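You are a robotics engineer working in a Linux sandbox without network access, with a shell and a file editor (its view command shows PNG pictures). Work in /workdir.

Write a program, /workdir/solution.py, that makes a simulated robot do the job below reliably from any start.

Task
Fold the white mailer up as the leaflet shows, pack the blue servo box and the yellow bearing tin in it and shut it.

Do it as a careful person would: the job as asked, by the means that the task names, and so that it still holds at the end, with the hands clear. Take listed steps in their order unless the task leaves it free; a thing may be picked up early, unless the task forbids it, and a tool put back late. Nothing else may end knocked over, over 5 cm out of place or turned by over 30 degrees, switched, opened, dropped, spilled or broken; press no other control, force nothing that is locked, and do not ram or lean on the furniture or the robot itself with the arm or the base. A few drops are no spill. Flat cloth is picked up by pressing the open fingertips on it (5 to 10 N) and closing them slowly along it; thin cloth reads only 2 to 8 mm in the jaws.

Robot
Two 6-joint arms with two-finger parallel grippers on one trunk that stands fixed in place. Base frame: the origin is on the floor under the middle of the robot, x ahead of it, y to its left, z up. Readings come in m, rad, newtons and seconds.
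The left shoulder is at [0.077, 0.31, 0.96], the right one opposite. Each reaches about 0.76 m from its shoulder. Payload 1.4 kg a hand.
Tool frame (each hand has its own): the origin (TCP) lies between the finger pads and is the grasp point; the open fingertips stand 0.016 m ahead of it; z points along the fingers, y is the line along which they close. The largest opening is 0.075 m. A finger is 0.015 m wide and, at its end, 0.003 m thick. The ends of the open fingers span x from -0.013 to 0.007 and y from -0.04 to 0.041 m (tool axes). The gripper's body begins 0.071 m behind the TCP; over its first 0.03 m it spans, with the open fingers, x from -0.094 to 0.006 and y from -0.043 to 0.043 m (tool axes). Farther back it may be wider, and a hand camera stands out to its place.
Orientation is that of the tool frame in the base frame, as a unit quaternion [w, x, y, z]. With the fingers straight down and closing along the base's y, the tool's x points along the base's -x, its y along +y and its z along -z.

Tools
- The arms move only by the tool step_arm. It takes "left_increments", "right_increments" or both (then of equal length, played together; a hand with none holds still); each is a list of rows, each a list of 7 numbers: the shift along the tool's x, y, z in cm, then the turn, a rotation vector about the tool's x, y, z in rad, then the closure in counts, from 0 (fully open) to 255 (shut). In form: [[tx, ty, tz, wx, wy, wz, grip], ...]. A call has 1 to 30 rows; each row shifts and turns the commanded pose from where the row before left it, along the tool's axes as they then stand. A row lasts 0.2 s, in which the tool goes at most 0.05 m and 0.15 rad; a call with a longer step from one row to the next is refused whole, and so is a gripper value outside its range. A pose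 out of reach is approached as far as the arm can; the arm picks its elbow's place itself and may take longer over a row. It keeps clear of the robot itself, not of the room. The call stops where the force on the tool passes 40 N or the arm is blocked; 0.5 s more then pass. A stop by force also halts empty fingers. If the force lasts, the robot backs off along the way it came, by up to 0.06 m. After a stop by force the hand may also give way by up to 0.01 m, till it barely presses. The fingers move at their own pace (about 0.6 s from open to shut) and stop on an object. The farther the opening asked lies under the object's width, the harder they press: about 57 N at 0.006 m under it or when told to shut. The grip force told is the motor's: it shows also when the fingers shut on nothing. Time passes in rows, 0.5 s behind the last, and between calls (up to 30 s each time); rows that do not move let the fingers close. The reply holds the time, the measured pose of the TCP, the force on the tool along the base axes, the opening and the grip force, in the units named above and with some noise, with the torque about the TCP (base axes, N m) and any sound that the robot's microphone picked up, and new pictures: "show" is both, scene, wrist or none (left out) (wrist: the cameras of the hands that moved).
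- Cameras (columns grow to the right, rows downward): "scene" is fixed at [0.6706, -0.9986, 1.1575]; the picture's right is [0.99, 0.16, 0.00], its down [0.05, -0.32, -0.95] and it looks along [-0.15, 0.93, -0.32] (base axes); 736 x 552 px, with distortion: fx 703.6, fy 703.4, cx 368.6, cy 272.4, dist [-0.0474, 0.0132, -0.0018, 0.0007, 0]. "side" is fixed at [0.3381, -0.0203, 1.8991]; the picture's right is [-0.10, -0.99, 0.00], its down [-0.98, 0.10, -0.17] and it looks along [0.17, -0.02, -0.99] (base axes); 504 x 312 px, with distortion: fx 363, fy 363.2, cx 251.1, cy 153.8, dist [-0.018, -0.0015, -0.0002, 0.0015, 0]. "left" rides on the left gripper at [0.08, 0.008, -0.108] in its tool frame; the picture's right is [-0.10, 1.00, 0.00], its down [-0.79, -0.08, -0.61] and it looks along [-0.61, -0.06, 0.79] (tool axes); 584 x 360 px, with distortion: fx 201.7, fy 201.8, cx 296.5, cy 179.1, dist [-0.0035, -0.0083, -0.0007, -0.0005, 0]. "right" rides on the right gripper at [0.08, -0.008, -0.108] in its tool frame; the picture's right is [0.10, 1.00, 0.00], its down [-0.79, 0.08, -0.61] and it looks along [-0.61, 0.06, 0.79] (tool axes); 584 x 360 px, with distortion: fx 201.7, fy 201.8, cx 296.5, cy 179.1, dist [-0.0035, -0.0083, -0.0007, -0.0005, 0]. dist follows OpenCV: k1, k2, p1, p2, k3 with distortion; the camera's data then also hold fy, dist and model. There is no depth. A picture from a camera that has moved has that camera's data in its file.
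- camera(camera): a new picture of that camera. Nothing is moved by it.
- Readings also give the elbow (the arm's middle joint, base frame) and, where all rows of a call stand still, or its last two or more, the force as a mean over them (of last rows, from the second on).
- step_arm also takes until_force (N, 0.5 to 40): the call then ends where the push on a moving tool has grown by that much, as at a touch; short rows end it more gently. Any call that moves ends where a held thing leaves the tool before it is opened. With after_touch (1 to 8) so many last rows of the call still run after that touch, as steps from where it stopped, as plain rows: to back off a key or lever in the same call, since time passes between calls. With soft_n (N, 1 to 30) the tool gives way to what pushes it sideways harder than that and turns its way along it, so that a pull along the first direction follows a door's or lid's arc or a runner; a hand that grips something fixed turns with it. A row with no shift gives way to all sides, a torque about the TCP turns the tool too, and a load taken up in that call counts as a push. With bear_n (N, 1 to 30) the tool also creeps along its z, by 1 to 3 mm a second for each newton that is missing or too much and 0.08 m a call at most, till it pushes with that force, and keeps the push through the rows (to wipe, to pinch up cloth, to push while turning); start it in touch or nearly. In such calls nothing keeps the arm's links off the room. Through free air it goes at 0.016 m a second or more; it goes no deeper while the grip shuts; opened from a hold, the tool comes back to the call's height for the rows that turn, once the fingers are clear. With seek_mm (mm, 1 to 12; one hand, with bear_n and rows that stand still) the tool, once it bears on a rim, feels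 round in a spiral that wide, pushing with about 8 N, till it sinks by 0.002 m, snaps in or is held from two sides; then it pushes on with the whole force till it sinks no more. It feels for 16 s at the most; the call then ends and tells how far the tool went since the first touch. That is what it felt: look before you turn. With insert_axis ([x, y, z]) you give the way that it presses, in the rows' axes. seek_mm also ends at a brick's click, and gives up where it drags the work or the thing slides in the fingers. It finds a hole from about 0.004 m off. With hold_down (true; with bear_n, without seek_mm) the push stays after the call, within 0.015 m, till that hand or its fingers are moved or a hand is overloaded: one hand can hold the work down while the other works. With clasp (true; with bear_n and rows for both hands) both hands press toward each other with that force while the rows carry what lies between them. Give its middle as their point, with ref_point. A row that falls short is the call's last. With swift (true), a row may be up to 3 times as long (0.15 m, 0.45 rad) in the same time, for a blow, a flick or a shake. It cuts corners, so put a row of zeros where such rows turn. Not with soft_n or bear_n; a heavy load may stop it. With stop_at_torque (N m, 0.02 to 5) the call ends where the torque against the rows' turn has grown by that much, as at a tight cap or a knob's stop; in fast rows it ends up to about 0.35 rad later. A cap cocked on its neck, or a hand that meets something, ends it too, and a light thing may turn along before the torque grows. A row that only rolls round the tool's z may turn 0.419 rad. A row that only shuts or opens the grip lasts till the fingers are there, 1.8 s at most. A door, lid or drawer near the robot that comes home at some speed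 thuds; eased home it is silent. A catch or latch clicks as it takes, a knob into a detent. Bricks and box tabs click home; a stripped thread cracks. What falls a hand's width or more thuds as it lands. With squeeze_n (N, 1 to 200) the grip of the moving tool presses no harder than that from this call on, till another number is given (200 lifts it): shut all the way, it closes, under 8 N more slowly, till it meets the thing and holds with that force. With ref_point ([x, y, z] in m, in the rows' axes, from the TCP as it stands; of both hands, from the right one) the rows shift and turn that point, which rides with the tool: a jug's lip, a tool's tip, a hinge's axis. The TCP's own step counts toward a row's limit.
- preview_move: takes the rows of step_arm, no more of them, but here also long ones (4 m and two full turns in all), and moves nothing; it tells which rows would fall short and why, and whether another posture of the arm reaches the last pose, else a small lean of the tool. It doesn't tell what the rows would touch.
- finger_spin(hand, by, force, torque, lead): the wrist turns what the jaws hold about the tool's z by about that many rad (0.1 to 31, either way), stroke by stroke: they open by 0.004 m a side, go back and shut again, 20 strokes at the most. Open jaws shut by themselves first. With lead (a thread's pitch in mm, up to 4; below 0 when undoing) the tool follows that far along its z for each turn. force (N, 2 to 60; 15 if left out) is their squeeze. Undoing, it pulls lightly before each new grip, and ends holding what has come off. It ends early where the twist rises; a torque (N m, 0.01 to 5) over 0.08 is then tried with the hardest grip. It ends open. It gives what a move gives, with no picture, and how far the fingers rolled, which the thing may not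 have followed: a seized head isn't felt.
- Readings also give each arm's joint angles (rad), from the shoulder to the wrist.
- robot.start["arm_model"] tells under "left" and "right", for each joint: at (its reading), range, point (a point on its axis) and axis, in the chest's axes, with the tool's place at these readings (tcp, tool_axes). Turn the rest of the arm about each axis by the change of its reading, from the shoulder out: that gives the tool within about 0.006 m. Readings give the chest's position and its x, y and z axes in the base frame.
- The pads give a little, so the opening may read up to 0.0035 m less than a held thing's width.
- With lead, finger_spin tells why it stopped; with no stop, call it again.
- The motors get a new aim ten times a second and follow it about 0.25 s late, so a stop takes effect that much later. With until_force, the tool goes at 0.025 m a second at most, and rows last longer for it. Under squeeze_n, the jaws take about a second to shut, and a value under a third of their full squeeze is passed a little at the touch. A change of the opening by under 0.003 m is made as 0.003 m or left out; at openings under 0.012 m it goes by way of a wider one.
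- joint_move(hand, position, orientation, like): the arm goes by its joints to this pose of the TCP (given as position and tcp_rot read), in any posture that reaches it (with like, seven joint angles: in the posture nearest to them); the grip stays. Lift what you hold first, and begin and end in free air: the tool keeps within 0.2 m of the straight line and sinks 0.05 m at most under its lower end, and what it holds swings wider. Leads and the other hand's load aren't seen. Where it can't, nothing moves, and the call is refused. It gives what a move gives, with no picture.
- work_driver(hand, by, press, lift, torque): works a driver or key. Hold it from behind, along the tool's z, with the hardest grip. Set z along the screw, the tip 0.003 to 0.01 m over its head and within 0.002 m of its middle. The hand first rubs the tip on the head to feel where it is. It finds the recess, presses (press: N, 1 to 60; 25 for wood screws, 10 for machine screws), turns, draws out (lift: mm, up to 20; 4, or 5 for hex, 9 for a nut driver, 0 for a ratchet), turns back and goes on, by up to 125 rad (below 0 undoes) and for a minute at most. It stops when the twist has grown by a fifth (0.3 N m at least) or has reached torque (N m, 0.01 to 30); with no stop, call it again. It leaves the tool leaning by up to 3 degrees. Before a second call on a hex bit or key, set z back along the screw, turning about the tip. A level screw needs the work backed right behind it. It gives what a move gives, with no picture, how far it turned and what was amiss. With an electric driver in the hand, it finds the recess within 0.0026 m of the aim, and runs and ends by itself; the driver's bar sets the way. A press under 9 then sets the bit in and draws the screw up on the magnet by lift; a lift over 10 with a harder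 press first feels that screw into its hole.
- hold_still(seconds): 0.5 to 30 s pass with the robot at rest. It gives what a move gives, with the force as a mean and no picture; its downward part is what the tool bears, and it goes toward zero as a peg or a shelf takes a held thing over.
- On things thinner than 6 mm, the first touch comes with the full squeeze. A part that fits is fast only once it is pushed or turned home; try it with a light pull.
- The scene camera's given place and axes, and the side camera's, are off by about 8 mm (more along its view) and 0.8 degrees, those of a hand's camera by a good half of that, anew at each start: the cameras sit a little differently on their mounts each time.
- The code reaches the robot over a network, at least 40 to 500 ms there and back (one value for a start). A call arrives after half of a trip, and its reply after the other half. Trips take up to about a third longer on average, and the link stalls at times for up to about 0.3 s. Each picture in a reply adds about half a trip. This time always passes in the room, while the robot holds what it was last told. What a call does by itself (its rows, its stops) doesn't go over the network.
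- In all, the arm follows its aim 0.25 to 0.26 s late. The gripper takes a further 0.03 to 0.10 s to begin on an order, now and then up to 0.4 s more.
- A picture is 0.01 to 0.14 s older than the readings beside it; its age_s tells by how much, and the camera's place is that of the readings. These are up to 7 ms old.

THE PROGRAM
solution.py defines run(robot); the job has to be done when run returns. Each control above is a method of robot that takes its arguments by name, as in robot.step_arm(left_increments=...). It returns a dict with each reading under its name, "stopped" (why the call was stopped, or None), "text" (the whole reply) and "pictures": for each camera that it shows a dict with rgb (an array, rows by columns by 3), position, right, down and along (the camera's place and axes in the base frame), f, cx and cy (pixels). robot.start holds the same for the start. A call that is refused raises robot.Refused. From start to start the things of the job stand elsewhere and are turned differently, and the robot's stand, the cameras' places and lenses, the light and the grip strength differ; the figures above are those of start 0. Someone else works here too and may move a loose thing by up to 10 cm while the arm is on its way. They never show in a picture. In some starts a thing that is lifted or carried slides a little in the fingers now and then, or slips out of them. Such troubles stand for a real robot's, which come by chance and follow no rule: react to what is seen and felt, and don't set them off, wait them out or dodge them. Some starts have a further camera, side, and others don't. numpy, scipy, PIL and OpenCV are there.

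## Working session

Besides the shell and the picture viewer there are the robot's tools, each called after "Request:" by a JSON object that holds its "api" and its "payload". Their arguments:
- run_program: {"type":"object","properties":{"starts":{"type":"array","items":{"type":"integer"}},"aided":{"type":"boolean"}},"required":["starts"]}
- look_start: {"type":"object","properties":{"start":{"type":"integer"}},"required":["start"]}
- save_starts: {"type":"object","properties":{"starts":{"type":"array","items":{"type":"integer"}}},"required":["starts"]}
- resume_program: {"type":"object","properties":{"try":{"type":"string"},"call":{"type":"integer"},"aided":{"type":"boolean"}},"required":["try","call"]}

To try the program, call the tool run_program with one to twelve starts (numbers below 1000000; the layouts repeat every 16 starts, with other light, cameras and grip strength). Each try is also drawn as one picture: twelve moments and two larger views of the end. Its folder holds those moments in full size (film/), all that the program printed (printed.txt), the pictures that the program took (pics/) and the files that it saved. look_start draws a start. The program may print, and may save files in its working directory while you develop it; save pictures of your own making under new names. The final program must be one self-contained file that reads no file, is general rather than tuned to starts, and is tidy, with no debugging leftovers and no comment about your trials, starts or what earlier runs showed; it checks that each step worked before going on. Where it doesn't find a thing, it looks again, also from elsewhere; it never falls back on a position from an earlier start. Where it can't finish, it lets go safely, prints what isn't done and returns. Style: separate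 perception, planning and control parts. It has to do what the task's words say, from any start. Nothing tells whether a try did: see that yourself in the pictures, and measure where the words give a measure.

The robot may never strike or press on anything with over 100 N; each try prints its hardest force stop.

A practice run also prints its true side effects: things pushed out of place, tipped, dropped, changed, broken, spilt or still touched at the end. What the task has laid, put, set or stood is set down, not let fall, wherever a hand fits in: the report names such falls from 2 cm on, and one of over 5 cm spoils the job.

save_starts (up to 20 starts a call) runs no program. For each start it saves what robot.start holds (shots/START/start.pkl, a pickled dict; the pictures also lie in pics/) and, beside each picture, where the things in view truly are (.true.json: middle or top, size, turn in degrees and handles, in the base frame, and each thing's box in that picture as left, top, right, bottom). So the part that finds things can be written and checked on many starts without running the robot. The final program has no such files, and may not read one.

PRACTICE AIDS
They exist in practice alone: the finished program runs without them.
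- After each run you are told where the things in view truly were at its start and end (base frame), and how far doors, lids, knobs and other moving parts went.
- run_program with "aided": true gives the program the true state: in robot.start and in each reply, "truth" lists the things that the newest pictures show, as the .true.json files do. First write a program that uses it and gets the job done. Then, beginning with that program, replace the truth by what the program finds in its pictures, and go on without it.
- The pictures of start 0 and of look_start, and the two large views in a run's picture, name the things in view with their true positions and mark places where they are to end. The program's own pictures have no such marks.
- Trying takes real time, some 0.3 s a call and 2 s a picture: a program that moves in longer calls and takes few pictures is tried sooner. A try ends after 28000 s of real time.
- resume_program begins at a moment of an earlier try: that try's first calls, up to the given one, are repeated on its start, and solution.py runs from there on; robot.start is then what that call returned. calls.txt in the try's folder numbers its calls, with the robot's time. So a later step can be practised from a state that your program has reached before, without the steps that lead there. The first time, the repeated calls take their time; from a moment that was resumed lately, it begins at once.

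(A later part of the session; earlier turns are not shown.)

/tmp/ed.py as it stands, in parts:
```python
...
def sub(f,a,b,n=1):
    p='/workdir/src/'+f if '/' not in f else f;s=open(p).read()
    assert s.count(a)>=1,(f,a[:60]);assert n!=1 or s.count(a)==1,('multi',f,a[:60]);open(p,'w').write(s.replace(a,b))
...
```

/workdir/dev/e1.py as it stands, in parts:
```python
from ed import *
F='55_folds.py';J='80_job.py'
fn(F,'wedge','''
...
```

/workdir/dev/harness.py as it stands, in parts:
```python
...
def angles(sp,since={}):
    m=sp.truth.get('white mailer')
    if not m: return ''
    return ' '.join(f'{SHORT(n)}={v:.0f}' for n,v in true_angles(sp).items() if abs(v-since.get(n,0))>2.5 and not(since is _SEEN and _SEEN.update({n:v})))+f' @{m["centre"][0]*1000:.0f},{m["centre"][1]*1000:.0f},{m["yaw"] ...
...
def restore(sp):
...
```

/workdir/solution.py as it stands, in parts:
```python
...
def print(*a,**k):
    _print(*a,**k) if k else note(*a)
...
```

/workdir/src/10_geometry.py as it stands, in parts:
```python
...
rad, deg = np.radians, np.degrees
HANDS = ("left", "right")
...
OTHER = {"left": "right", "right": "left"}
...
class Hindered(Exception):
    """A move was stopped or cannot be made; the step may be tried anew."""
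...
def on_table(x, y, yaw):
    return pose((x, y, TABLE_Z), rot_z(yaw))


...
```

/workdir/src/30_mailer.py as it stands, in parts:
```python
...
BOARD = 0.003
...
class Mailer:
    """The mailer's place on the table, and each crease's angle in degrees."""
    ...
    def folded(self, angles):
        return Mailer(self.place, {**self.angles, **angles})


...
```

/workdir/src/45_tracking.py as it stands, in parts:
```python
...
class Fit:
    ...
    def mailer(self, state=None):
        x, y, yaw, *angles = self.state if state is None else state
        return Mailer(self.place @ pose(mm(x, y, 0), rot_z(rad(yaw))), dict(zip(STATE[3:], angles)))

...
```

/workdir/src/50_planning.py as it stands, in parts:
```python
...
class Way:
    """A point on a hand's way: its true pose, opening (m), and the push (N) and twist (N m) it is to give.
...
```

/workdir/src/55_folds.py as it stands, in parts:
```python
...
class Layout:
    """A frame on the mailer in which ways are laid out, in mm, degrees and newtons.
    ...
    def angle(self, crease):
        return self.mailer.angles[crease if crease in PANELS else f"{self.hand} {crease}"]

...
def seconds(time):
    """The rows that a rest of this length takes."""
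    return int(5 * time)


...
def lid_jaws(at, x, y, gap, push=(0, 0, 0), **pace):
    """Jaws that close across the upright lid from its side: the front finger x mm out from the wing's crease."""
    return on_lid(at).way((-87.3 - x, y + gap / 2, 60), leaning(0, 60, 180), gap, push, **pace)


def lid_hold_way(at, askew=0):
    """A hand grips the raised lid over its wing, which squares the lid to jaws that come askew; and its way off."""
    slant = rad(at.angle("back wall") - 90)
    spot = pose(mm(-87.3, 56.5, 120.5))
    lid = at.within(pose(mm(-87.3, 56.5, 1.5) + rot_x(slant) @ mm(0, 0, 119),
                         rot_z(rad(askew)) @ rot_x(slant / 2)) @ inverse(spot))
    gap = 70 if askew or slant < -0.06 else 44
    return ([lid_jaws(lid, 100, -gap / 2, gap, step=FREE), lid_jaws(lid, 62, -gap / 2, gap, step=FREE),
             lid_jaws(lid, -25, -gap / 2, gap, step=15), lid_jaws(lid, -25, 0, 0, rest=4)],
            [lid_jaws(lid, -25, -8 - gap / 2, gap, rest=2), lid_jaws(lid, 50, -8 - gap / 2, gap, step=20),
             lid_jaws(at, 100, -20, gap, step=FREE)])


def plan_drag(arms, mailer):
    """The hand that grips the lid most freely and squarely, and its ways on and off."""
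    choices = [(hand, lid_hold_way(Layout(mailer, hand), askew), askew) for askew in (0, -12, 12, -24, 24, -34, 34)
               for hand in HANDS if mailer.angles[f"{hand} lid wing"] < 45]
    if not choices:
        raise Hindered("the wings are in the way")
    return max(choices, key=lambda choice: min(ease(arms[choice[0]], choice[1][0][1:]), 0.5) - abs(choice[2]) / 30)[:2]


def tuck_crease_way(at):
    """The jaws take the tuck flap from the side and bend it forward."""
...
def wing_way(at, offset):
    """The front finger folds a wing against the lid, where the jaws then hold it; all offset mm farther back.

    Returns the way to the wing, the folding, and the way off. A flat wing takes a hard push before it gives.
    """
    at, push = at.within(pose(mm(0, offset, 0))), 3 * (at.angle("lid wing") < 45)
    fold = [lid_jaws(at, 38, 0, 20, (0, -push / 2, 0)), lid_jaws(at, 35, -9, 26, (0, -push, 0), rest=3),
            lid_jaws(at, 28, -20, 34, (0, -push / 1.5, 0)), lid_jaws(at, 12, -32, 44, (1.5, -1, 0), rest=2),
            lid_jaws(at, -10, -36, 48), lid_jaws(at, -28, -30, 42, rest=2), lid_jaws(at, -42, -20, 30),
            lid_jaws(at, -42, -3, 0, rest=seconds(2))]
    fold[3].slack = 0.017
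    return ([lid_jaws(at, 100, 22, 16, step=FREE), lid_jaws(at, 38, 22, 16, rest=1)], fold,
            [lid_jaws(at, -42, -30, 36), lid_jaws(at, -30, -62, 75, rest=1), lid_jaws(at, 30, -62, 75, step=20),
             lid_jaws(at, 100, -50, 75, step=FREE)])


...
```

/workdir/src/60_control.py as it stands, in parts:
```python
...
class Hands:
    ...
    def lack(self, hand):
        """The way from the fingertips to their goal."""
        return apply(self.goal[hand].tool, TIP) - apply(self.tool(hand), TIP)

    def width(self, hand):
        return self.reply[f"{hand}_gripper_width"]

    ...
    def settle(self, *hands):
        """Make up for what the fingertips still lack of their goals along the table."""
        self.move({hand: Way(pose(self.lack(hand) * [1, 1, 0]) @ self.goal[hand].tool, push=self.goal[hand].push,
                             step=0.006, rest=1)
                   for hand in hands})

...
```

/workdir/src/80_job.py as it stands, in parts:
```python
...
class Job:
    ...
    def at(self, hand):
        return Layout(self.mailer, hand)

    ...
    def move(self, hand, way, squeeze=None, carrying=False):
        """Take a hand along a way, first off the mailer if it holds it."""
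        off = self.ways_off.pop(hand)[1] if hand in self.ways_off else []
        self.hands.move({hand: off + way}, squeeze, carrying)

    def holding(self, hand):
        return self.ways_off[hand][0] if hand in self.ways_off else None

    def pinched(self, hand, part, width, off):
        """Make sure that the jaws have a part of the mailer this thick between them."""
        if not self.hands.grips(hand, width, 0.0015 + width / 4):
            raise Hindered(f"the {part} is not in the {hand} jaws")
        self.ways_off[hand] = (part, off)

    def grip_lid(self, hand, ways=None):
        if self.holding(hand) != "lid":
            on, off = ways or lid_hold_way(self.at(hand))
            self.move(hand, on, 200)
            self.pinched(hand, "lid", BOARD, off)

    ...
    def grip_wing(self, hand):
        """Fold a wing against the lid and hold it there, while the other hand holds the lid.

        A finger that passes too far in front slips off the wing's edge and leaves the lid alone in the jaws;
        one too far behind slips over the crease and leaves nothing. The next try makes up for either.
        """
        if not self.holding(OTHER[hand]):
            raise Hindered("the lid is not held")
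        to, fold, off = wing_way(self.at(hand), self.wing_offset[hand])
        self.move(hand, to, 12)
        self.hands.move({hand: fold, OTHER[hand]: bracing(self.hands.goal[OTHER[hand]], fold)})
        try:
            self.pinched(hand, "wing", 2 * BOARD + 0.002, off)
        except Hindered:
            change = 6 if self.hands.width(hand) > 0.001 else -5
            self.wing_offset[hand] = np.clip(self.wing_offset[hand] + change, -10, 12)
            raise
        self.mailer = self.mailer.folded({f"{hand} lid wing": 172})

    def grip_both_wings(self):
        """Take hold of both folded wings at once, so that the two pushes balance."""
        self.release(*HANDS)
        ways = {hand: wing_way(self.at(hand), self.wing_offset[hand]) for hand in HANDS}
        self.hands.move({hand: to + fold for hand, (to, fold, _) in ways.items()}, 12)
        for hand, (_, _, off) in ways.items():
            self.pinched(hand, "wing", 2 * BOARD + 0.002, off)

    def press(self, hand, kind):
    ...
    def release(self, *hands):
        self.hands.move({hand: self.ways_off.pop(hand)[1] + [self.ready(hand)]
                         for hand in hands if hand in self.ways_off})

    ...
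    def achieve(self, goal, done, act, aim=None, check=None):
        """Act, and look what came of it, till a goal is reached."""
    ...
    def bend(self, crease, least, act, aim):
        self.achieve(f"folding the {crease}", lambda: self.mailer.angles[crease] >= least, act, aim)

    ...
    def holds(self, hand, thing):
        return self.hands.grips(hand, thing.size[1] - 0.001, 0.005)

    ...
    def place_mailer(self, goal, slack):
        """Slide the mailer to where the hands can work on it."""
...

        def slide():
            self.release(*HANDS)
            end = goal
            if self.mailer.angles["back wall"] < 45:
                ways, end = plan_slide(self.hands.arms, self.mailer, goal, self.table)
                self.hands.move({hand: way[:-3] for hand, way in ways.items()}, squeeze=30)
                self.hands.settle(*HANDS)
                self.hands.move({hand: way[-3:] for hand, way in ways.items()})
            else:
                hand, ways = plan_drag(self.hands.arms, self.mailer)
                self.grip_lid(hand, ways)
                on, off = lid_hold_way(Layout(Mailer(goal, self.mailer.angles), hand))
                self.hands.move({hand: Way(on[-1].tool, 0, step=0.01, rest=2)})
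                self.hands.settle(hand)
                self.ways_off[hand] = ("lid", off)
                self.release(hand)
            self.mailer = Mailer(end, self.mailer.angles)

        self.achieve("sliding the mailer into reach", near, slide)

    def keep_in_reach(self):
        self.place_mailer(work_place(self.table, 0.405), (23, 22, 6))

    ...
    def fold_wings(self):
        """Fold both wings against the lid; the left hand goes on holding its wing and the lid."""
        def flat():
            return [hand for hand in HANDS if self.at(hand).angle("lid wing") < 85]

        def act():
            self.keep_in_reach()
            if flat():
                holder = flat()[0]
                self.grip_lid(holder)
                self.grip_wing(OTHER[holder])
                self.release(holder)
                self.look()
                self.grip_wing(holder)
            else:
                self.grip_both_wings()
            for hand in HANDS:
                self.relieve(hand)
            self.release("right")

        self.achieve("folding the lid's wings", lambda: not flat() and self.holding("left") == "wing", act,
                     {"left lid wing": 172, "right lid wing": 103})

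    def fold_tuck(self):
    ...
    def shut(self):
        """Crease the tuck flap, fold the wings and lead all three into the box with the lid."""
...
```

```bash
cd /workdir/dev; cat > e_.py <<'EOF'
from ed import *
sub('55_folds.py','''    fold = [lid_jaws(at, 38, 0, 20, (0, -push / 2, 0)), lid_jaws(at, 35, -9, 26, (0, -push, 0), rest=3),
            lid_jaws(at, 28, -20, 34, (0, -push / 1.5, 0)), lid_jaws(at, 12, -32, 44, (1.5, -1, 0), rest=2),
            lid_jaws(at, -10, -36, 48), lid_jaws(at, -28, -30, 42, rest=2), lid_jaws(at, -42, -20, 30),
            lid_jaws(at, -42, -3, 0, rest=seconds(2))]
''','''    fold = [lid_jaws(at, 38, 0, 26, (0, -push / 2, 0)), lid_jaws(at, 35, -9, 36, (0, -push, 0), rest=3),
            lid_jaws(at, 28, -20, 46, (0, -push / 1.5, 0)), lid_jaws(at, 12, -32, 56, (1.5, -1, 0), rest=2),
            lid_jaws(at, -10, -36, 58), lid_jaws(at, -28, -30, 50, rest=2), lid_jaws(at, -42, -20, 34),
            lid_jaws(at, -42, -3, 0, rest=seconds(2))]
''')
sub('55_folds.py','''    gap = 70 if askew or slant < -0.06 else 44
''','''    gap = 70 if askew or slant < -0.06 or at.angle("lid wing") > 20 else 44
''')
sub('55_folds.py','''    """The hand that grips the lid most freely and squarely, and its ways on and off."""
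''','''    """The hand that grips the lid by a flat wing most freely and squarely, and its ways on and off."""
''')
sub('55_folds.py','''               for hand in HANDS if mailer.angles[f"{hand} lid wing"] < 45]
    if not choices:
        raise Hindered("the wings are in the way")
''','''               for hand in flat_wings(mailer)]
''')
sub('55_folds.py','''def plan_drag(arms, mailer):''','''def flat_wings(mailer):
    """The hands on whose side the lid's wing is not yet folded."""
    return [hand for hand in HANDS if mailer.angles[f"{hand} lid wing"] < 45]


def plan_drag(arms, mailer):''')
sub('55_folds.py','''3 * (at.angle("lid wing") < 45)''','''3 * (at.hand in flat_wings(at.mailer))''')
sub('80_job.py','''        to, fold, off = wing_way(self.at(hand), self.wing_offset[hand])
''','''        give = 3 * (self.holding(OTHER[hand]) == "wing")
        to, fold, off = wing_way(self.at(hand), self.wing_offset[hand] + give)
''')
sub('80_job.py','''        for hand, (_, _, off) in ways.items():
            self.pinched(hand, "wing", 2 * BOARD + 0.002, off)
''','''        for hand, (_, _, off) in ways.items():
            self.pinched_wing(hand, off)
''')
sub('80_job.py','''        try:
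            self.pinched(hand, "wing", 2 * BOARD + 0.002, off)
        except Hindered:
            change = 6 if self.hands.width(hand) > 0.001 else -5
            self.wing_offset[hand] = np.clip(self.wing_offset[hand] + change, -10, 12)
            raise
        self.mailer = self.mailer.folded({f"{hand} lid wing": 172})
''','''        self.pinched_wing(hand, off)
''')
sub('80_job.py','''        """Fold a wing against the lid and hold it there, while the other hand holds the lid.

        A finger that passes too far in front slips off the wing's edge and leaves the lid alone in the jaws;
        one too far behind slips over the crease and leaves nothing. The next try makes up for either.
        """
''','''        """Fold a wing against the lid and hold it there, while the other hand holds the lid."""
''')
sub('80_job.py','''    def grip_lid(self, hand, ways=None):''','''    def pinched_wing(self, hand, off):
        """Make sure that the jaws hold a wing folded against the lid, and else aim better the next time.

        A finger that passes too far in front slips off the wing's edge and leaves the lid alone in the jaws;
        one too far behind slips over the crease and leaves nothing.
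        """
        try:
            self.pinched(hand, "wing", 2 * BOARD + 0.002, off)
        except Hindered:
            behind = self.hands.width(hand) < 0.001 and self.hands.lack(hand) @ self.mailer.place[:3, 1] < 0.008
            self.wing_offset[hand] = np.clip(self.wing_offset[hand] + (-5 if behind else 6), -10, 12)
            raise
        self.mailer = self.mailer.folded({f"{hand} lid wing": 172})

    def grip_lid(self, hand, ways=None):''')
sub('80_job.py','''            else:
                hand, ways = plan_drag(self.hands.arms, self.mailer)
                self.grip_lid(hand, ways)
                on, off = lid_hold_way(Layout(Mailer(goal, self.mailer.angles), hand))
                self.hands.move({hand: Way(on[-1].tool, 0, step=0.01, rest=2)})
                self.hands.settle(hand)
                self.ways_off[hand] = ("lid", off)
                self.release(hand)
            self.mailer = Mailer(end, self.mailer.angles)
''','''            elif flat_wings(self.mailer):
                hand, ways = plan_drag(self.hands.arms, self.mailer)
                self.grip_lid(hand, ways)
                drag({hand: lid_hold_way(at_goal(hand))})
            else:
                self.grip_both_wings()
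                drag({hand: wing_way(at_goal(hand), self.wing_offset[hand])[1:] for hand in HANDS})
                self.mailer = self.mailer.folded({f"{hand} lid wing": 103 for hand in HANDS})
            self.mailer = Mailer(end, self.mailer.angles)
''')
sub('80_job.py','''        def slide():
            self.release(*HANDS)
''','''        def at_goal(hand):
            return Layout(Mailer(goal, self.mailer.angles), hand)

        def drag(holds):
            self.hands.move({hand: Way(on[-1].tool, 0, step=0.01, rest=2) for hand, (on, _) in holds.items()})
            self.hands.settle(*holds)
            self.ways_off.update({hand: (self.holding(hand), off) for hand, (_, off) in holds.items()})
            self.release(*holds)

        def slide():
            self.release(*HANDS)
''')
sub('80_job.py','''        def flat():
            return [hand for hand in HANDS if self.at(hand).angle("lid wing") < 85]

        def act():
            self.keep_in_reach()
            if flat():
                holder = flat()[0]
''','''        def folded():
            return self.holding("left") == "wing" and all(self.at(hand).angle("lid wing") >= 85 for hand in HANDS)

        def act():
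            self.keep_in_reach()
            if flat_wings(self.mailer):
                holder = flat_wings(self.mailer)[0]
''')
sub('80_job.py','''        self.achieve("folding the lid's wings", lambda: not flat() and self.holding("left") == "wing", act,
                     {"left lid wing": 172, "right lid wing": 103})
''','''        self.achieve("folding the lid's wings", folded, act, {"left lid wing": 172, "right lid wing": 103})
''')
EOF
python3 e_.py; cd ..; sed -n 95,145p src/30_mailer.py; grep -n "def fold_wings" -A26 src/80_job.py
```

```text
    return (np.column_stack([points[keep], np.full(keep.sum(), BOARD)]),
            np.column_stack([normals[keep], np.zeros(keep.sum())]))


def crease_frame(name, angles):
    """A frame on a crease, in its parent's under side: x along it, y out over the unfolded flap."""
    parent, point, direction, _ = PANELS[name]
    frame = pose(mm(*point, 0), rot_z(np.arctan2(direction[1], direction[0])))
    return panel_poses(angles)[parent] @ frame


class Mailer:
    """The mailer's place on the table, and each crease's angle in degrees."""

    def __init__(self, place, angles=None):
        self.place = place
        self.angles = {**dict.fromkeys([*CREASES, "tilt"], 0.0), **(angles or {})}

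    def poses(self):
        """The panels' poses in the room. The tilt is backward, about the back wall's foot."""
        foot = pose(mm(0, 56.5, 0))
        floor = self.place @ foot @ pose(R=rot_x(-rad(self.angles["tilt"]))) @ inverse(foot)
        return {name: floor @ T for name, T in panel_poses(self.angles).items()}

    def between(self, a, b):
        """The corners of those panels whose planes part two points."""
        return [apply(T, [mm(*corner, 1.5) for corner in PANELS[name][3]]) for name, T in self.poses().items()
                if apply(inverse(T), [a, b + 0.01 * UP])[:, 2].prod() < 0]

    def folded(self, angles):
        return Mailer(self.place, {**self.angles, **angles})


class Thing:
    """A thing to pack.

    Its colour is a channel that it reflects, one that it swallows, and their least contrast. A white
    label runs along one side of its top. Turns (degrees) leave it alike for the jaws, grip (mm) is
    where along it they take it, and slot (mm) is its place in the mailer.
    """

    def __init__(self, name, size, colour, label, turns, grip, slot):
        self.name, self.size, self.colour, self.label = name, size, colour, label
        self.turns, self.grip, self.slot = turns, grip, slot
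        self.round = len(turns) > 4


THINGS = (Thing("blue servo box", mm(75, 46, 20), (2, 0, 0.6), 0.016, (0, 180), -9, (-33, 3)),
          Thing("yellow bearing tin", mm(49, 49, 16), (1, 2, 0.4), 0, range(0, 360, 15), 0, (32, -6)))


428:    def fold_wings(self):
429-        """Fold both wings against the lid; the left hand goes on holding its wing and the lid."""
430-        def folded():
431-            return self.holding("left") == "wing" and all(self.at(hand).angle("lid wing") >= 85 for hand in HANDS)
432-
433-        def act():
434-            self.keep_in_reach()
435-            if flat_wings(self.mailer):
436-                holder = flat_wings(self.mailer)[0]
437-                self.grip_lid(holder)
438-                self.grip_wing(OTHER[holder])
439-                self.release(holder)
440-                self.look()
441-                self.grip_wing(holder)
442-            else:
443-                self.grip_both_wings()
444-            for hand in HANDS:
445-                self.relieve(hand)
446-            self.release("right")
447-
448-        self.achieve("folding the lid's wings", folded, act, {"left lid wing": 172, "right lid wing": 103})
449-
450-    def fold_tuck(self):
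451-        """Fold the tuck flap right in against the lid, which the left hand holds, and keep it so."""
452-        at = self.at("right")
453-        self.move("right", tuck_way(at), 10)
454-        for press in (7, 9, 11):
```

```bash
cd /workdir; sed -i 's/self.mailer.place\[:3, 1\] < 0.008/self.mailer.place[:3, 1] < 0.005/' src/80_job.py; cat > dev/x.py <<'EOF'
CFG.update(verbose=True,both=True)
def main(sp):
    job,name=restore(sp);CFG['job']=job;job.TRIES=3
    def crease_tuck():
        job.grip_lid("left");job.move("right", tuck_crease_way(job.at("right")), 200)
    job.bend("tuck flap", 25, crease_tuck, {"tuck flap": 36})
    job.fold_wings();job.release(*HANDS);job.mailer=job.mailer.folded({'left lid wing':103})
    job.place_mailer(on_table(.447,.004,rad(-98)),(10,10,3))
    job.shut()
EOF
dev/mk dev/x.py
```

```text
(no output)
```

Request:
{"api": "resume_program", "payload": {"try": "134_start50", "call": 341, "aided": true}}

```text
start 50: the program ran to its end; ended at 1453 s after 80 calls; force stops 0; side effects: none; picture: runs/138_start50/film.png
truly, at the start (base frame, m): white mailer middle [0.41, 0.05, 0.741], turned -77.0 degrees; blue servo box middle [0.467, 0.336, 0.75], turned -33.0 degrees; white mailer inside top [0.414, 0.051, 0.743], turned -77.0 degrees; yellow bearing tin middle [0.488, -0.346, 0.748], turned 44.0 degrees; white mailer right front ear middle [0.354, -0.086, 0.741], turned to -0.0 degrees (shut 90.0, open 0.0); white mailer right inner wall middle [0.453, -0.138, 0.741], turned to 0.0 degrees (shut 90.0, open 0.0); white mailer right wall top middle [0.445, -0.107, 0.741], turned to 0.0 degrees (shut 90.0, open 0.0); white mailer right outer wall middle [0.438, -0.075, 0.741], turned to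 -0.0 degrees (shut 90.0, open 0.0); white mailer left front ear middle [0.301, 0.148, 0.741], turned to -0.0 degrees (shut 90.0, open 0.0); white mailer left outer wall middle [0.381, 0.175, 0.741], turned to -0.0 degrees (shut 90.0, open 0.0); white mailer front wall middle [0.326, 0.031, 0.741], turned to 0.0 degrees (shut 90.0, open 0.0); white mailer left wall top middle [0.374, 0.207, 0.741], turned to 0.0 degrees (shut 90.0, open 0.0); white mailer left inner wall middle [0.367, 0.238, 0.741], turned to 0.0 degrees (shut 90.0, open 0.0); white mailer right back ear middle [0.519, -0.048, 0.741], turned to 0.0 degrees (shut 90.0, open 0.0); white mailer left back ear middle [0.466, 0.186, 0.741], turned to 0.0 degrees (shut 90.0, open 0.0); white mailer back wall middle [0.494, 0.069, 0.741], turned to -0.0 degrees (shut 90.0, open 0.0)
truly, at the end (base frame, m): white mailer middle [0.421, 0.01, 0.741], turned -87.0 degrees; white mailer left wall top middle [0.416, 0.105, 0.8], turned to 92.8 degrees (shut 90.0, open 0.0); white mailer right wall top middle [0.427, -0.085, 0.8], turned to 92.8 degrees (shut 90.0, open 0.0); white mailer left outer wall middle [0.416, 0.109, 0.771], turned to 89.5 degrees (shut 90.0, open 0.0); white mailer right outer wall middle [0.427, -0.088, 0.771], turned to 89.5 degrees (shut 90.0, open 0.0); white mailer left inner wall middle [0.416, 0.102, 0.771], turned to 86.5 degrees (shut 90.0, open 0.0); white mailer right inner wall middle [0.426, -0.081, 0.771], turned to 86.5 degrees (shut 90.0, open 0.0); white mailer left lid wing middle [0.417, 0.092, 0.777], turned to 103.3 degrees (shut 90.0, open 0.0); white mailer right lid wing middle [0.426, -0.072, 0.777], turned to 103.3 degrees (shut 90.0, open 0.0); white mailer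 lid middle [0.422, 0.01, 0.798], turned to 91.2 degrees (shut 90.0, open 0.0); white mailer front wall middle [0.364, 0.007, 0.771], turned to 89.2 degrees (shut 90.0, open 0.0); white mailer back wall middle [0.477, 0.013, 0.771], turned to 91.2 degrees (shut 90.0, open 0.0); mailer leaflet middle [0.798, 0.054, 0.873], turned -92.0 degrees
truly, parts that move: white mailer right front ear turns from 90 (shut) to 0 (open) degrees: -0 at the start, -0 to -0 on the way, -0 at the end; white mailer right inner wall turns from 90 (shut) to 0 (open) degrees: 0 at the start, 0 to 86.5 on the way, 86.5 at the end; white mailer right wall top turns from 90 (shut) to 0 (open) degrees: 0 at the start, 0 to 93.5 on the way, 92.8 at the end; white mailer right outer wall turns from 90 (shut) to 0 (open) degrees: -0 at the start, -0 to 89.5 on the way, 89.5 at the end; white mailer left front ear turns from 90 (shut) to 0 (open) degrees: -0 at the start, -0 to -0 on the way, -0 at the end; white mailer left outer wall turns from 90 (shut) to 0 (open) degrees: -0 at the start, -0 to 90.4 on the way, 89.5 at the end; white mailer front wall turns from 90 (shut) to 0 (open) degrees: 0 at the start, 0 to 90 on the way, 89.2 at the end; white mailer left wall top turns from 90 (shut) to 0 (open) degrees: 0 at the start, 0 to 94 on the way, 92.8 at the end
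```

```bash
cd /workdir; cat runs/138_start50/log.txt | cut -c1-200
```

```text
resumed /workdir/runs/134_start50/ck_pack.pkl 0.0006
 342 grip_lid l[-62  58 122] w2/54 F2 r[193 -21 139] w0/37 F2 LLW=3 @413,6,-89
 345 crease_tuck l[-61  58 122] w2/55 F2 r[184  32 202] w30/0 F3 TF=37 @417,8,-88
 346 gather l[-62  58 122] w2/54 F1 r[193 -28 140] w0/41 F4  @417,7,-88
LOOK 349 [0] q0.18 TF=38 @404,-1,-89
 350 grip_wing l[-61  58 123] w2/54 F2 r[131  86 119] w16/0 F5  @416,7,-88
 352 grip_wing l[-61  57 122] w2/54 F1 r[ 52  50 118] w7/32 F2 RLW=172 @417,8,-88
 353 release l[-184  -31  142] w0/37 F3 r[ 51  51 118] w7/30 F1 LLW=10 @418,9,-90
 354 gather l[-183  -32  142] w0/38 F4 r[ 52  51 118] w7/30 F1  @418,10,-90
LOOK 357 [1] q0.32  @408,4,-91
 358 grip_wing l[-125   93  120] w16/0 F5 r[ 52  51 118] w7/30 F1  @418,10,-90
 360 grip_wing l[-45  55 120] w9/15 F4 r[ 52  50 118] w7/30 F1 LLW=172 @422,10,-90
 361 release l[-45  55 120] w8/13 F2 r[192 -29 140] w24/0 F2 RLW=104 @423,9,-89
 362 gather l[-45  55 120] w8/12 F2 r[192 -30 140] w0/0 F1  @423,9,-89
LOOK 365 [2] q0.21 RLW=110 @408,1,-89 ERR  place2,-4,1.1
 366 release l[-188  -31  141] w21/0 F2 r[191 -31 140] w0/0 F0 LLW=104 @424,8,-89
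 369 grip_both_wings l[-21  57 122] w9/19 F2 r[ 63  52 120] w6/11 F1 LLW=172 RLW=172 @419,29,-90
 370 drag l[-21  54 123] w9/19 F5 r[ 62  50 121] w6/12 F5  @462,31,-98 tilt 1
 371 settle l[-23  52 123] w9/19 F5 r[ 61  50 121] w6/12 F5  @462,30,-98 tilt 1
 372 release l[-153  -88  143] w0/0 F2 r[224 -29 141] w0/0 F2 LLW=104 RLW=104 @458,32,-97
 373 gather l[-165  -29  140] w0/0 F4 r[216 -29 141] w0/0 F3  @458,32,-97
LOOK 377 [3] q0.19  @445,27,-98
 380 grip_both_wings l[-37  53 125] w9/23 F3 r[ 54  49 120] w7/33 F2 LLW=172 RLW=172 @461,36,-94
 381 drag l[-37  52 125] w9/23 F4 r[ 54  50 121] w7/33 F4  @463,15,-96
 382 settle l[-38  52 125] w9/22 F3 r[ 53  49 121] w7/33 F3  @463,15,-96
 383 release l[-205  -33  141] w12/0 F1 r[177 -48 140] w12/0 F2 LLW=104 RLW=104 @465,16,-95
 384 gather l[-183  -30  141] w0/0 F3 r[199 -43 141] w0/0 F1  @465,16,-95
LOOK 388 [4] q0.19  @452,9,-96
 391 grip_both_wings l[-38  54 123] w9/21 F2 r[ 57  50 121] w6/33 F3 LLW=172 RLW=172 @467,22,-94
 392 drag l[-37  53 124] w9/22 F4 r[ 57  48 123] w7/34 F2  @418,15,-89
 393 settle l[-38  52 124] w9/21 F5 r[ 55  49 123] w7/33 F2  @414,14,-89
 394 release l[-190   33  142] w13/0 F1 r[190  -7 140] w15/0 F6 LLW=104 RLW=104 @415,15,-89
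 395 gather l[-180  -26  140] w0/0 F4 r[203 -28 142] w0/0 F2  @415,15,-89
LOOK 399 [5] q0.21  @404,10,-90
 402 grip_both_wings l[-49  54 122] w7/28 F3 r[ 45  49 122] w9/18 F2 LLW=172 RLW=172 @421,12,-88
 403 release l[-49  54 122] w7/27 F2 r[188 -36 140] w24/0 F1 RLW=104 @421,11,-87
 404 gather l[-49  54 122] w7/28 F1 r[187 -35 140] w0/0 F2  @421,11,-87
LOOK 407 [6] q0.23 RLW=114 @408,4,-88
 409 fold_tuck l[-49  52 122] w7/28 F3 r[ 29  39 147] w43/10 F8 TF=116 @420,10,-87
 410 fold_tuck l[-49  52 122] w7/27 F2 r[ 30  39 148] w43/10 F7  @420,10,-87
 411 release l[-191  -22  143] w24/0 F1 r[ 30  39 147] w43/10 F5 LLW=109 @420,10,-87
 412 press l[-90 -18  67] w0/0 F20 r[ 30  39 147] w43/10 F5  @420,10,-87
 414 swing_lid l[-90 -19  67] w0/0 F22 r[ 28 -38  83] w58/0 F3 L=76 TF=101 LLW=103 @421,10,-87
 415 release l[-190  -24  142] w0/0 F2 r[ 28 -39  84] w58/1 F5  @421,10,-87
 416 close l[-190  -24  142] w0/0 F1 r[103 -51 135] w58/0 F4 L=91 TF=88 @421,10,-87
 417 gather l[-191  -24  142] w0/0 F2 r[194 -26 138] w0/29 F2  @421,10,-87
LOOK 421 [7] q0.34 L=88 TF=80 LLW=108 @411,5,-88 ERR RLW:103>115
END FW=89 BW=91 L=91 TF=88 LFE=90 LBE=90 LLW=103 LOW=90 LWT=93 LIW=86 RFE=90 RBE=90 RLW=103 ROW=90 RWT=93 RIW=86 @421,10,-87 calls 421 real 622 from 06:41:34
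```

```bash
cd /workdir; cat > dev/final <<'EOF'
#!/bin/bash
cd /workdir; python3 - <<'P'
import glob
s='\n\n\n'.join(open(f).read().strip('\n') for f in sorted(glob.glob('src/[0-9]*.py')))+'\n'
open('solution.py','w').write(s)
for k,l in enumerate(s.split('\n'),1):
    if len(l)>120 or l!=l.rstrip(): print('line',k,len(l))
P
python3 -m py_compile solution.py; python3 -m pyflakes solution.py 2>/dev/null; wc -l solution.py
EOF
chmod +x dev/final; dev/final; cat src/10_geometry.py src/20_arm.py | head -270
```

```text
2551 solution.py
"""Folds the white mailer, packs the blue servo box and the yellow bearing tin in it, and shuts it.

The flat blank, whose die line is known, serves as the target on which cameras and arms are calibrated.
From then on a hinged model of the mailer is fitted to new pictures after each action, and the hands'
ways are laid out on that model. Card springs back, so each crease is bent well past its final angle.
"""

import re
from contextlib import suppress
from itertools import chain, cycle

import cv2
import numpy as np
from scipy.ndimage import binary_fill_holes, distance_transform_edt, gaussian_filter, map_coordinates
from scipy.optimize import least_squares, linprog
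from scipy.spatial.transform import Rotation

# ======================================================================================
# Geometry
# ======================================================================================

rad, deg = np.radians, np.degrees
HANDS = ("left", "right")
SIDE = {"left": -1, "right": 1}
OTHER = {"left": "right", "right": "left"}
TABLE_Z = 0.74
UP = np.array([0.0, 0.0, 1.0])


class Unfinished(Exception):
    """The job cannot go on; the message says what is not done."""


class Hindered(Exception):
    """A move was stopped or cannot be made; the step may be tried anew."""


def mm(*values):
    return np.array(values, float) / 1000


def spaced(reach, step):
    """Even steps to both sides of zero."""
    return step * np.arange(-round(reach / step), round(reach / step) + 1)


def polar(radius, angle):
    return radius * np.array([np.cos(rad(angle)), np.sin(rad(angle))])


def unit(v):
    v = np.asarray(v, float)
    return v / np.linalg.norm(v)


def wrap(angle):
    return (angle + np.pi) % (2 * np.pi) - np.pi


def rot_x(a):
    c, s = np.cos(a), np.sin(a)
    return np.array([[1, 0, 0], [0, c, -s], [0, s, c]])


def rot_y(a):
    c, s = np.cos(a), np.sin(a)
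    return np.array([[c, 0, s], [0, 1, 0], [-s, 0, c]])


def rot_z(a):
    c, s = np.cos(a), np.sin(a)
    return np.array([[c, -s, 0], [s, c, 0], [0, 0, 1]])


def rot_exp(w):
    return cv2.Rodrigues(np.array(w, float))[0]


def rot_log(R):
    return Rotation.from_matrix(R).as_rotvec()


def pose(p=(0, 0, 0), R=None):
    """A 4 x 4 rigid transform."""
    T = np.eye(4)
    T[:3, 3] = p
    if R is not None:
        T[:3, :3] = R
    return T


def nudge(v):
    """The small transform given by a shift and a rotation vector."""
    return pose(v[:3], rot_exp(v[3:]))


def inverse(T):
    return pose(-T[:3, :3].T @ T[:3, 3], T[:3, :3].T)


def apply(T, points):
    return np.asarray(points) @ T[:3, :3].T + T[:3, 3]


def on_table(x, y, yaw):
    return pose((x, y, TABLE_Z), rot_z(yaw))


def yaw_of(T):
    return np.arctan2(T[1, 0], T[0, 0])


def gap(A, B):
    """Distance and angle between two poses."""
    return np.linalg.norm(A[:3, 3] - B[:3, 3]), np.linalg.norm(rot_log(A[:3, :3].T @ B[:3, :3]))


def blend(A, B, t):
    turn = rot_exp(t * rot_log(A[:3, :3].T @ B[:3, :3]))
    return pose(A[:3, 3] + t * (B[:3, 3] - A[:3, 3]), A[:3, :3] @ turn)


# ======================================================================================
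# Arm model
# ======================================================================================

DOWN = np.diag([-1.0, 1.0, -1.0])
JOINT_LOW = np.array([-2.583, -1.536, 0.39, -1.536, 0.035, -2.059])
JOINT_HIGH = np.array([3.019, 2.059, 3.054, 1.536, 3.107, 2.059])
JOINT_STIFFNESS = np.array([80.0, 80.0, 80.0, 10.0, 10.0, 10.0])
JOINT_FLEX = np.array([0.002, 0.002, 0.001, 0.008, 0.01, 0.008])
JOINT_FRICTION = rad(np.array([0.25, 0.65, 0.45, 0.4, 0.35, 0.35]))
UPPER_ARM, FOREARM, FOREARM_BEND = 0.264, np.hypot(0.245, 0.06), np.arctan2(0.06, 0.245)
WRIST_LINK = 0.074
WRIST_TO_TCP = mm(44, 0, 166.3)
TIP = mm(0, 0, 16)
OPENING = 0.075


def arm_root(hand):
    return np.array([0.06, -0.3 * SIDE[hand], 0.96])


def arm_chain(hand, q):
    """The TCP's pose, and a point on and the direction of each joint's axis."""
    s, root = SIDE[hand], arm_root(hand)
    R1 = rot_z(s * q[0])
    shoulder = root + 0.02 * R1[:, 0]
    elbow = shoulder + UPPER_ARM * (R1 @ rot_y(q[1]))[:, 2]
    wrist = elbow + FOREARM * (R1 @ rot_y(q[1] + q[2] - FOREARM_BEND))[:, 2]
    R4 = R1 @ rot_y(q[1] + q[2] + q[3] - np.pi)
    centre = wrist - WRIST_LINK * R4[:, 2]
    R5 = R4 @ rot_x(-s * (q[4] - np.pi / 2))
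    R = R5 @ rot_z(-s * q[5]) @ DOWN
    points = np.array([root, shoulder, elbow, wrist, centre, centre])
    axes = np.array([[0, 0, s], R1[:, 1], R1[:, 1], R1[:, 1], -s * R4[:, 0], -s * R5[:, 2]])
    return pose(centre + R @ WRIST_TO_TCP, R), points, axes


def forward(hand, q):
    return arm_chain(hand, q)[0]


def backward(hand, T):
    """Joint angles for a pose of the TCP; beyond reach the arm is stretched toward it."""
    s = SIDE[hand]
    centre = T[:3, 3] - T[:3, :3] @ WRIST_TO_TCP - arm_root(hand)
    swing = np.arctan2(centre[1], centre[0])
    M = rot_z(-swing) @ T[:3, :3] @ DOWN
    pitch, roll = np.arctan2(M[0, 2], M[2, 2]), np.arctan2(M[1, 0], M[1, 1])
    lean = -np.arcsin(np.clip(M[1, 2], -1, 1))
    r = np.hypot(centre[0], centre[1]) - 0.02 + WRIST_LINK * np.sin(pitch)
    z = centre[2] + WRIST_LINK * np.cos(pitch)
    cosine = (r * r + z * z - UPPER_ARM**2 - FOREARM**2) / (2 * UPPER_ARM * FOREARM)
    bend = np.arccos(np.clip(cosine, -1, 1))
    q2 = np.arctan2(r, z) - np.arctan2(FOREARM * np.sin(bend), UPPER_ARM + FOREARM * np.cos(bend))
    q3 = bend + FOREARM_BEND
    return np.array([s * swing, q2, q3, pitch + np.pi - q2 - q3, np.pi / 2 - s * lean, -s * roll])


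def joint_room(q):
    """The least distance of any joint from its end."""
    return min((q - JOINT_LOW).min(), (JOINT_HIGH - q).min())


def joint_load(hand, q, force, torque):
    """The joint torques that exert a force with the fingertips, and a torque about them."""
    tool, points, axes = arm_chain(hand, q)
    return np.cross(axes, apply(tool, TIP) - points) @ force + axes @ torque


def tip_stiffness(hand, q):
    """The matrix that gives the fingertips' force from their lag behind the command."""
    tool, points, axes = arm_chain(hand, q)
    levers = np.cross(axes, apply(tool, TIP) - points)
    return np.linalg.inv(levers.T @ np.diag(1 / JOINT_STIFFNESS + JOINT_FLEX) @ levers)


def weight_load(hand, q):
    """The joint torques from the arm's own weight."""
    T, points, axes = arm_chain(hand, q)
    masses = np.array([1.47, 0.98, 0.47, 0.4, 0.6])
    centres = np.array([(points[1] + points[2]) / 2, (points[2] + points[3]) / 2,
                        0.3 * points[3] + 0.7 * points[4],
                        points[4] + 0.03 * T[:3, 2], points[4] + 0.09 * T[:3, 2]])
    borne = np.arange(1, 6)[None, :] >= np.arange(6)[:, None]
    moment = ((centres[None] - points[:, None]) * (borne * masses)[..., None]).sum(1)
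    return 9.81 * (axes[:, 1] * moment[:, 0] - axes[:, 0] * moment[:, 1])


class ArmModel:
    """Where a hand and its camera truly are for given motor readings.

    The errors are rows of six: joint offsets, sag per newton metre, gain, the play in
    the gears, the place of the arm's root, and the camera's seat on the hand.
    """

    SPREAD = np.array([[0.03] * 6,
                       [0.001, 0.002, 0.002, 0.015, 0.015, 0.001],
                       [0.006] * 6,
                       [0.002, 0.001, 0.001, 0.001, 0.001, 0.001],
                       [0.004] * 3 + [0.004] * 3,
                       [0.007] * 3 + [0.008] * 3])
    MIDDLE = np.array([0.6, 1.0, 1.3, 0.9, np.pi / 2, 0.0])

    def __init__(self, hand, seat):
        self.hand, self.seat = hand, seat
        self.errors = np.zeros((6, 6))

    def _joint_error(self, q, heading, load=None):
        offset, sag, gain, play = self.errors[:4]
        load = weight_load(self.hand, q) if load is None else load
        return offset + sag * load + gain * (q - self.MIDDLE) + play * heading

    def _root(self):
        root = pose(arm_root(self.hand))
        return root @ nudge(self.errors[4]) @ inverse(root)

    def tool(self, q, heading=0.0, load=None):
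        return self._root() @ forward(self.hand, q + self._joint_error(q, heading, load))

    def camera_in_tool(self):
        return pose(self.errors[5, :3]) @ self.seat @ pose(R=rot_exp(self.errors[5, 3:]))

    def joints(self, T, heading=0.0):
        """The motor readings at which the TCP truly has this pose."""
        wanted = backward(self.hand, inverse(self._root()) @ T)
        q = wanted - self.errors[0]
        return wanted - self._joint_error(q, heading)

    def within_reach(self, T):
        """The pose itself or, past a joint's end, the nearest one with the fingertips in place."""
        q, low, high = self.joints(T), JOINT_LOW + 0.02, JOINT_HIGH - 0.02
        if joint_room(q) > 0.02:
            return T

        def misfit(q):
            near = self.tool(q)
            return np.concatenate([30 * (apply(near, TIP) - apply(T, TIP)), rot_log(near[:3, :3].T @ T[:3, :3])])

        start = np.clip(q, low + 0.001, high - 0.001)
        return self.tool(least_squares(misfit, start, bounds=(low, high), max_nfev=15).x)
```

```bash
cd /workdir; python3 - <<'EOF'
import ast,re
s=open('solution.py').read();t=ast.parse(s)
names=[]
for n in ast.walk(t):
    if isinstance(n,(ast.FunctionDef,ast.ClassDef)): names.append(n.name)
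for n in t.body:
    if isinstance(n,ast.Assign):
        for x in n.targets:
            names+= [y.id for y in ast.walk(x) if isinstance(y,ast.Name)]
    if isinstance(n,(ast.Import,ast.ImportFrom)): names+=[a.asname or a.name for a in n.names]
print([n for n in names if len(re.findall(r'\b'+re.escape(n)+r'\b',s))<2])
import builtins
defined={n.id for n in ast.walk(t) if isinstance(n,ast.Name) and isinstance(n.ctx,ast.Store)}|set(names)|{a.arg for n in ast.walk(t) if isinstance(n,ast.arguments) for a in n.args+n.kwonlyargs+[x for x in (n.vararg,n.kwarg) if x]}|{n.name for n in ast.walk(t) if isinstance(n,ast.ExceptHandler)}|set(dir(builtins))
print({n.id for n in ast.walk(t) if isinstance(n,ast.Name)}-defined)
print(re.findall(r'.*(?:truth|open\(|pickle|start \d|trial).*',s))
EOF
```

```text
['run']
set()
[]
```

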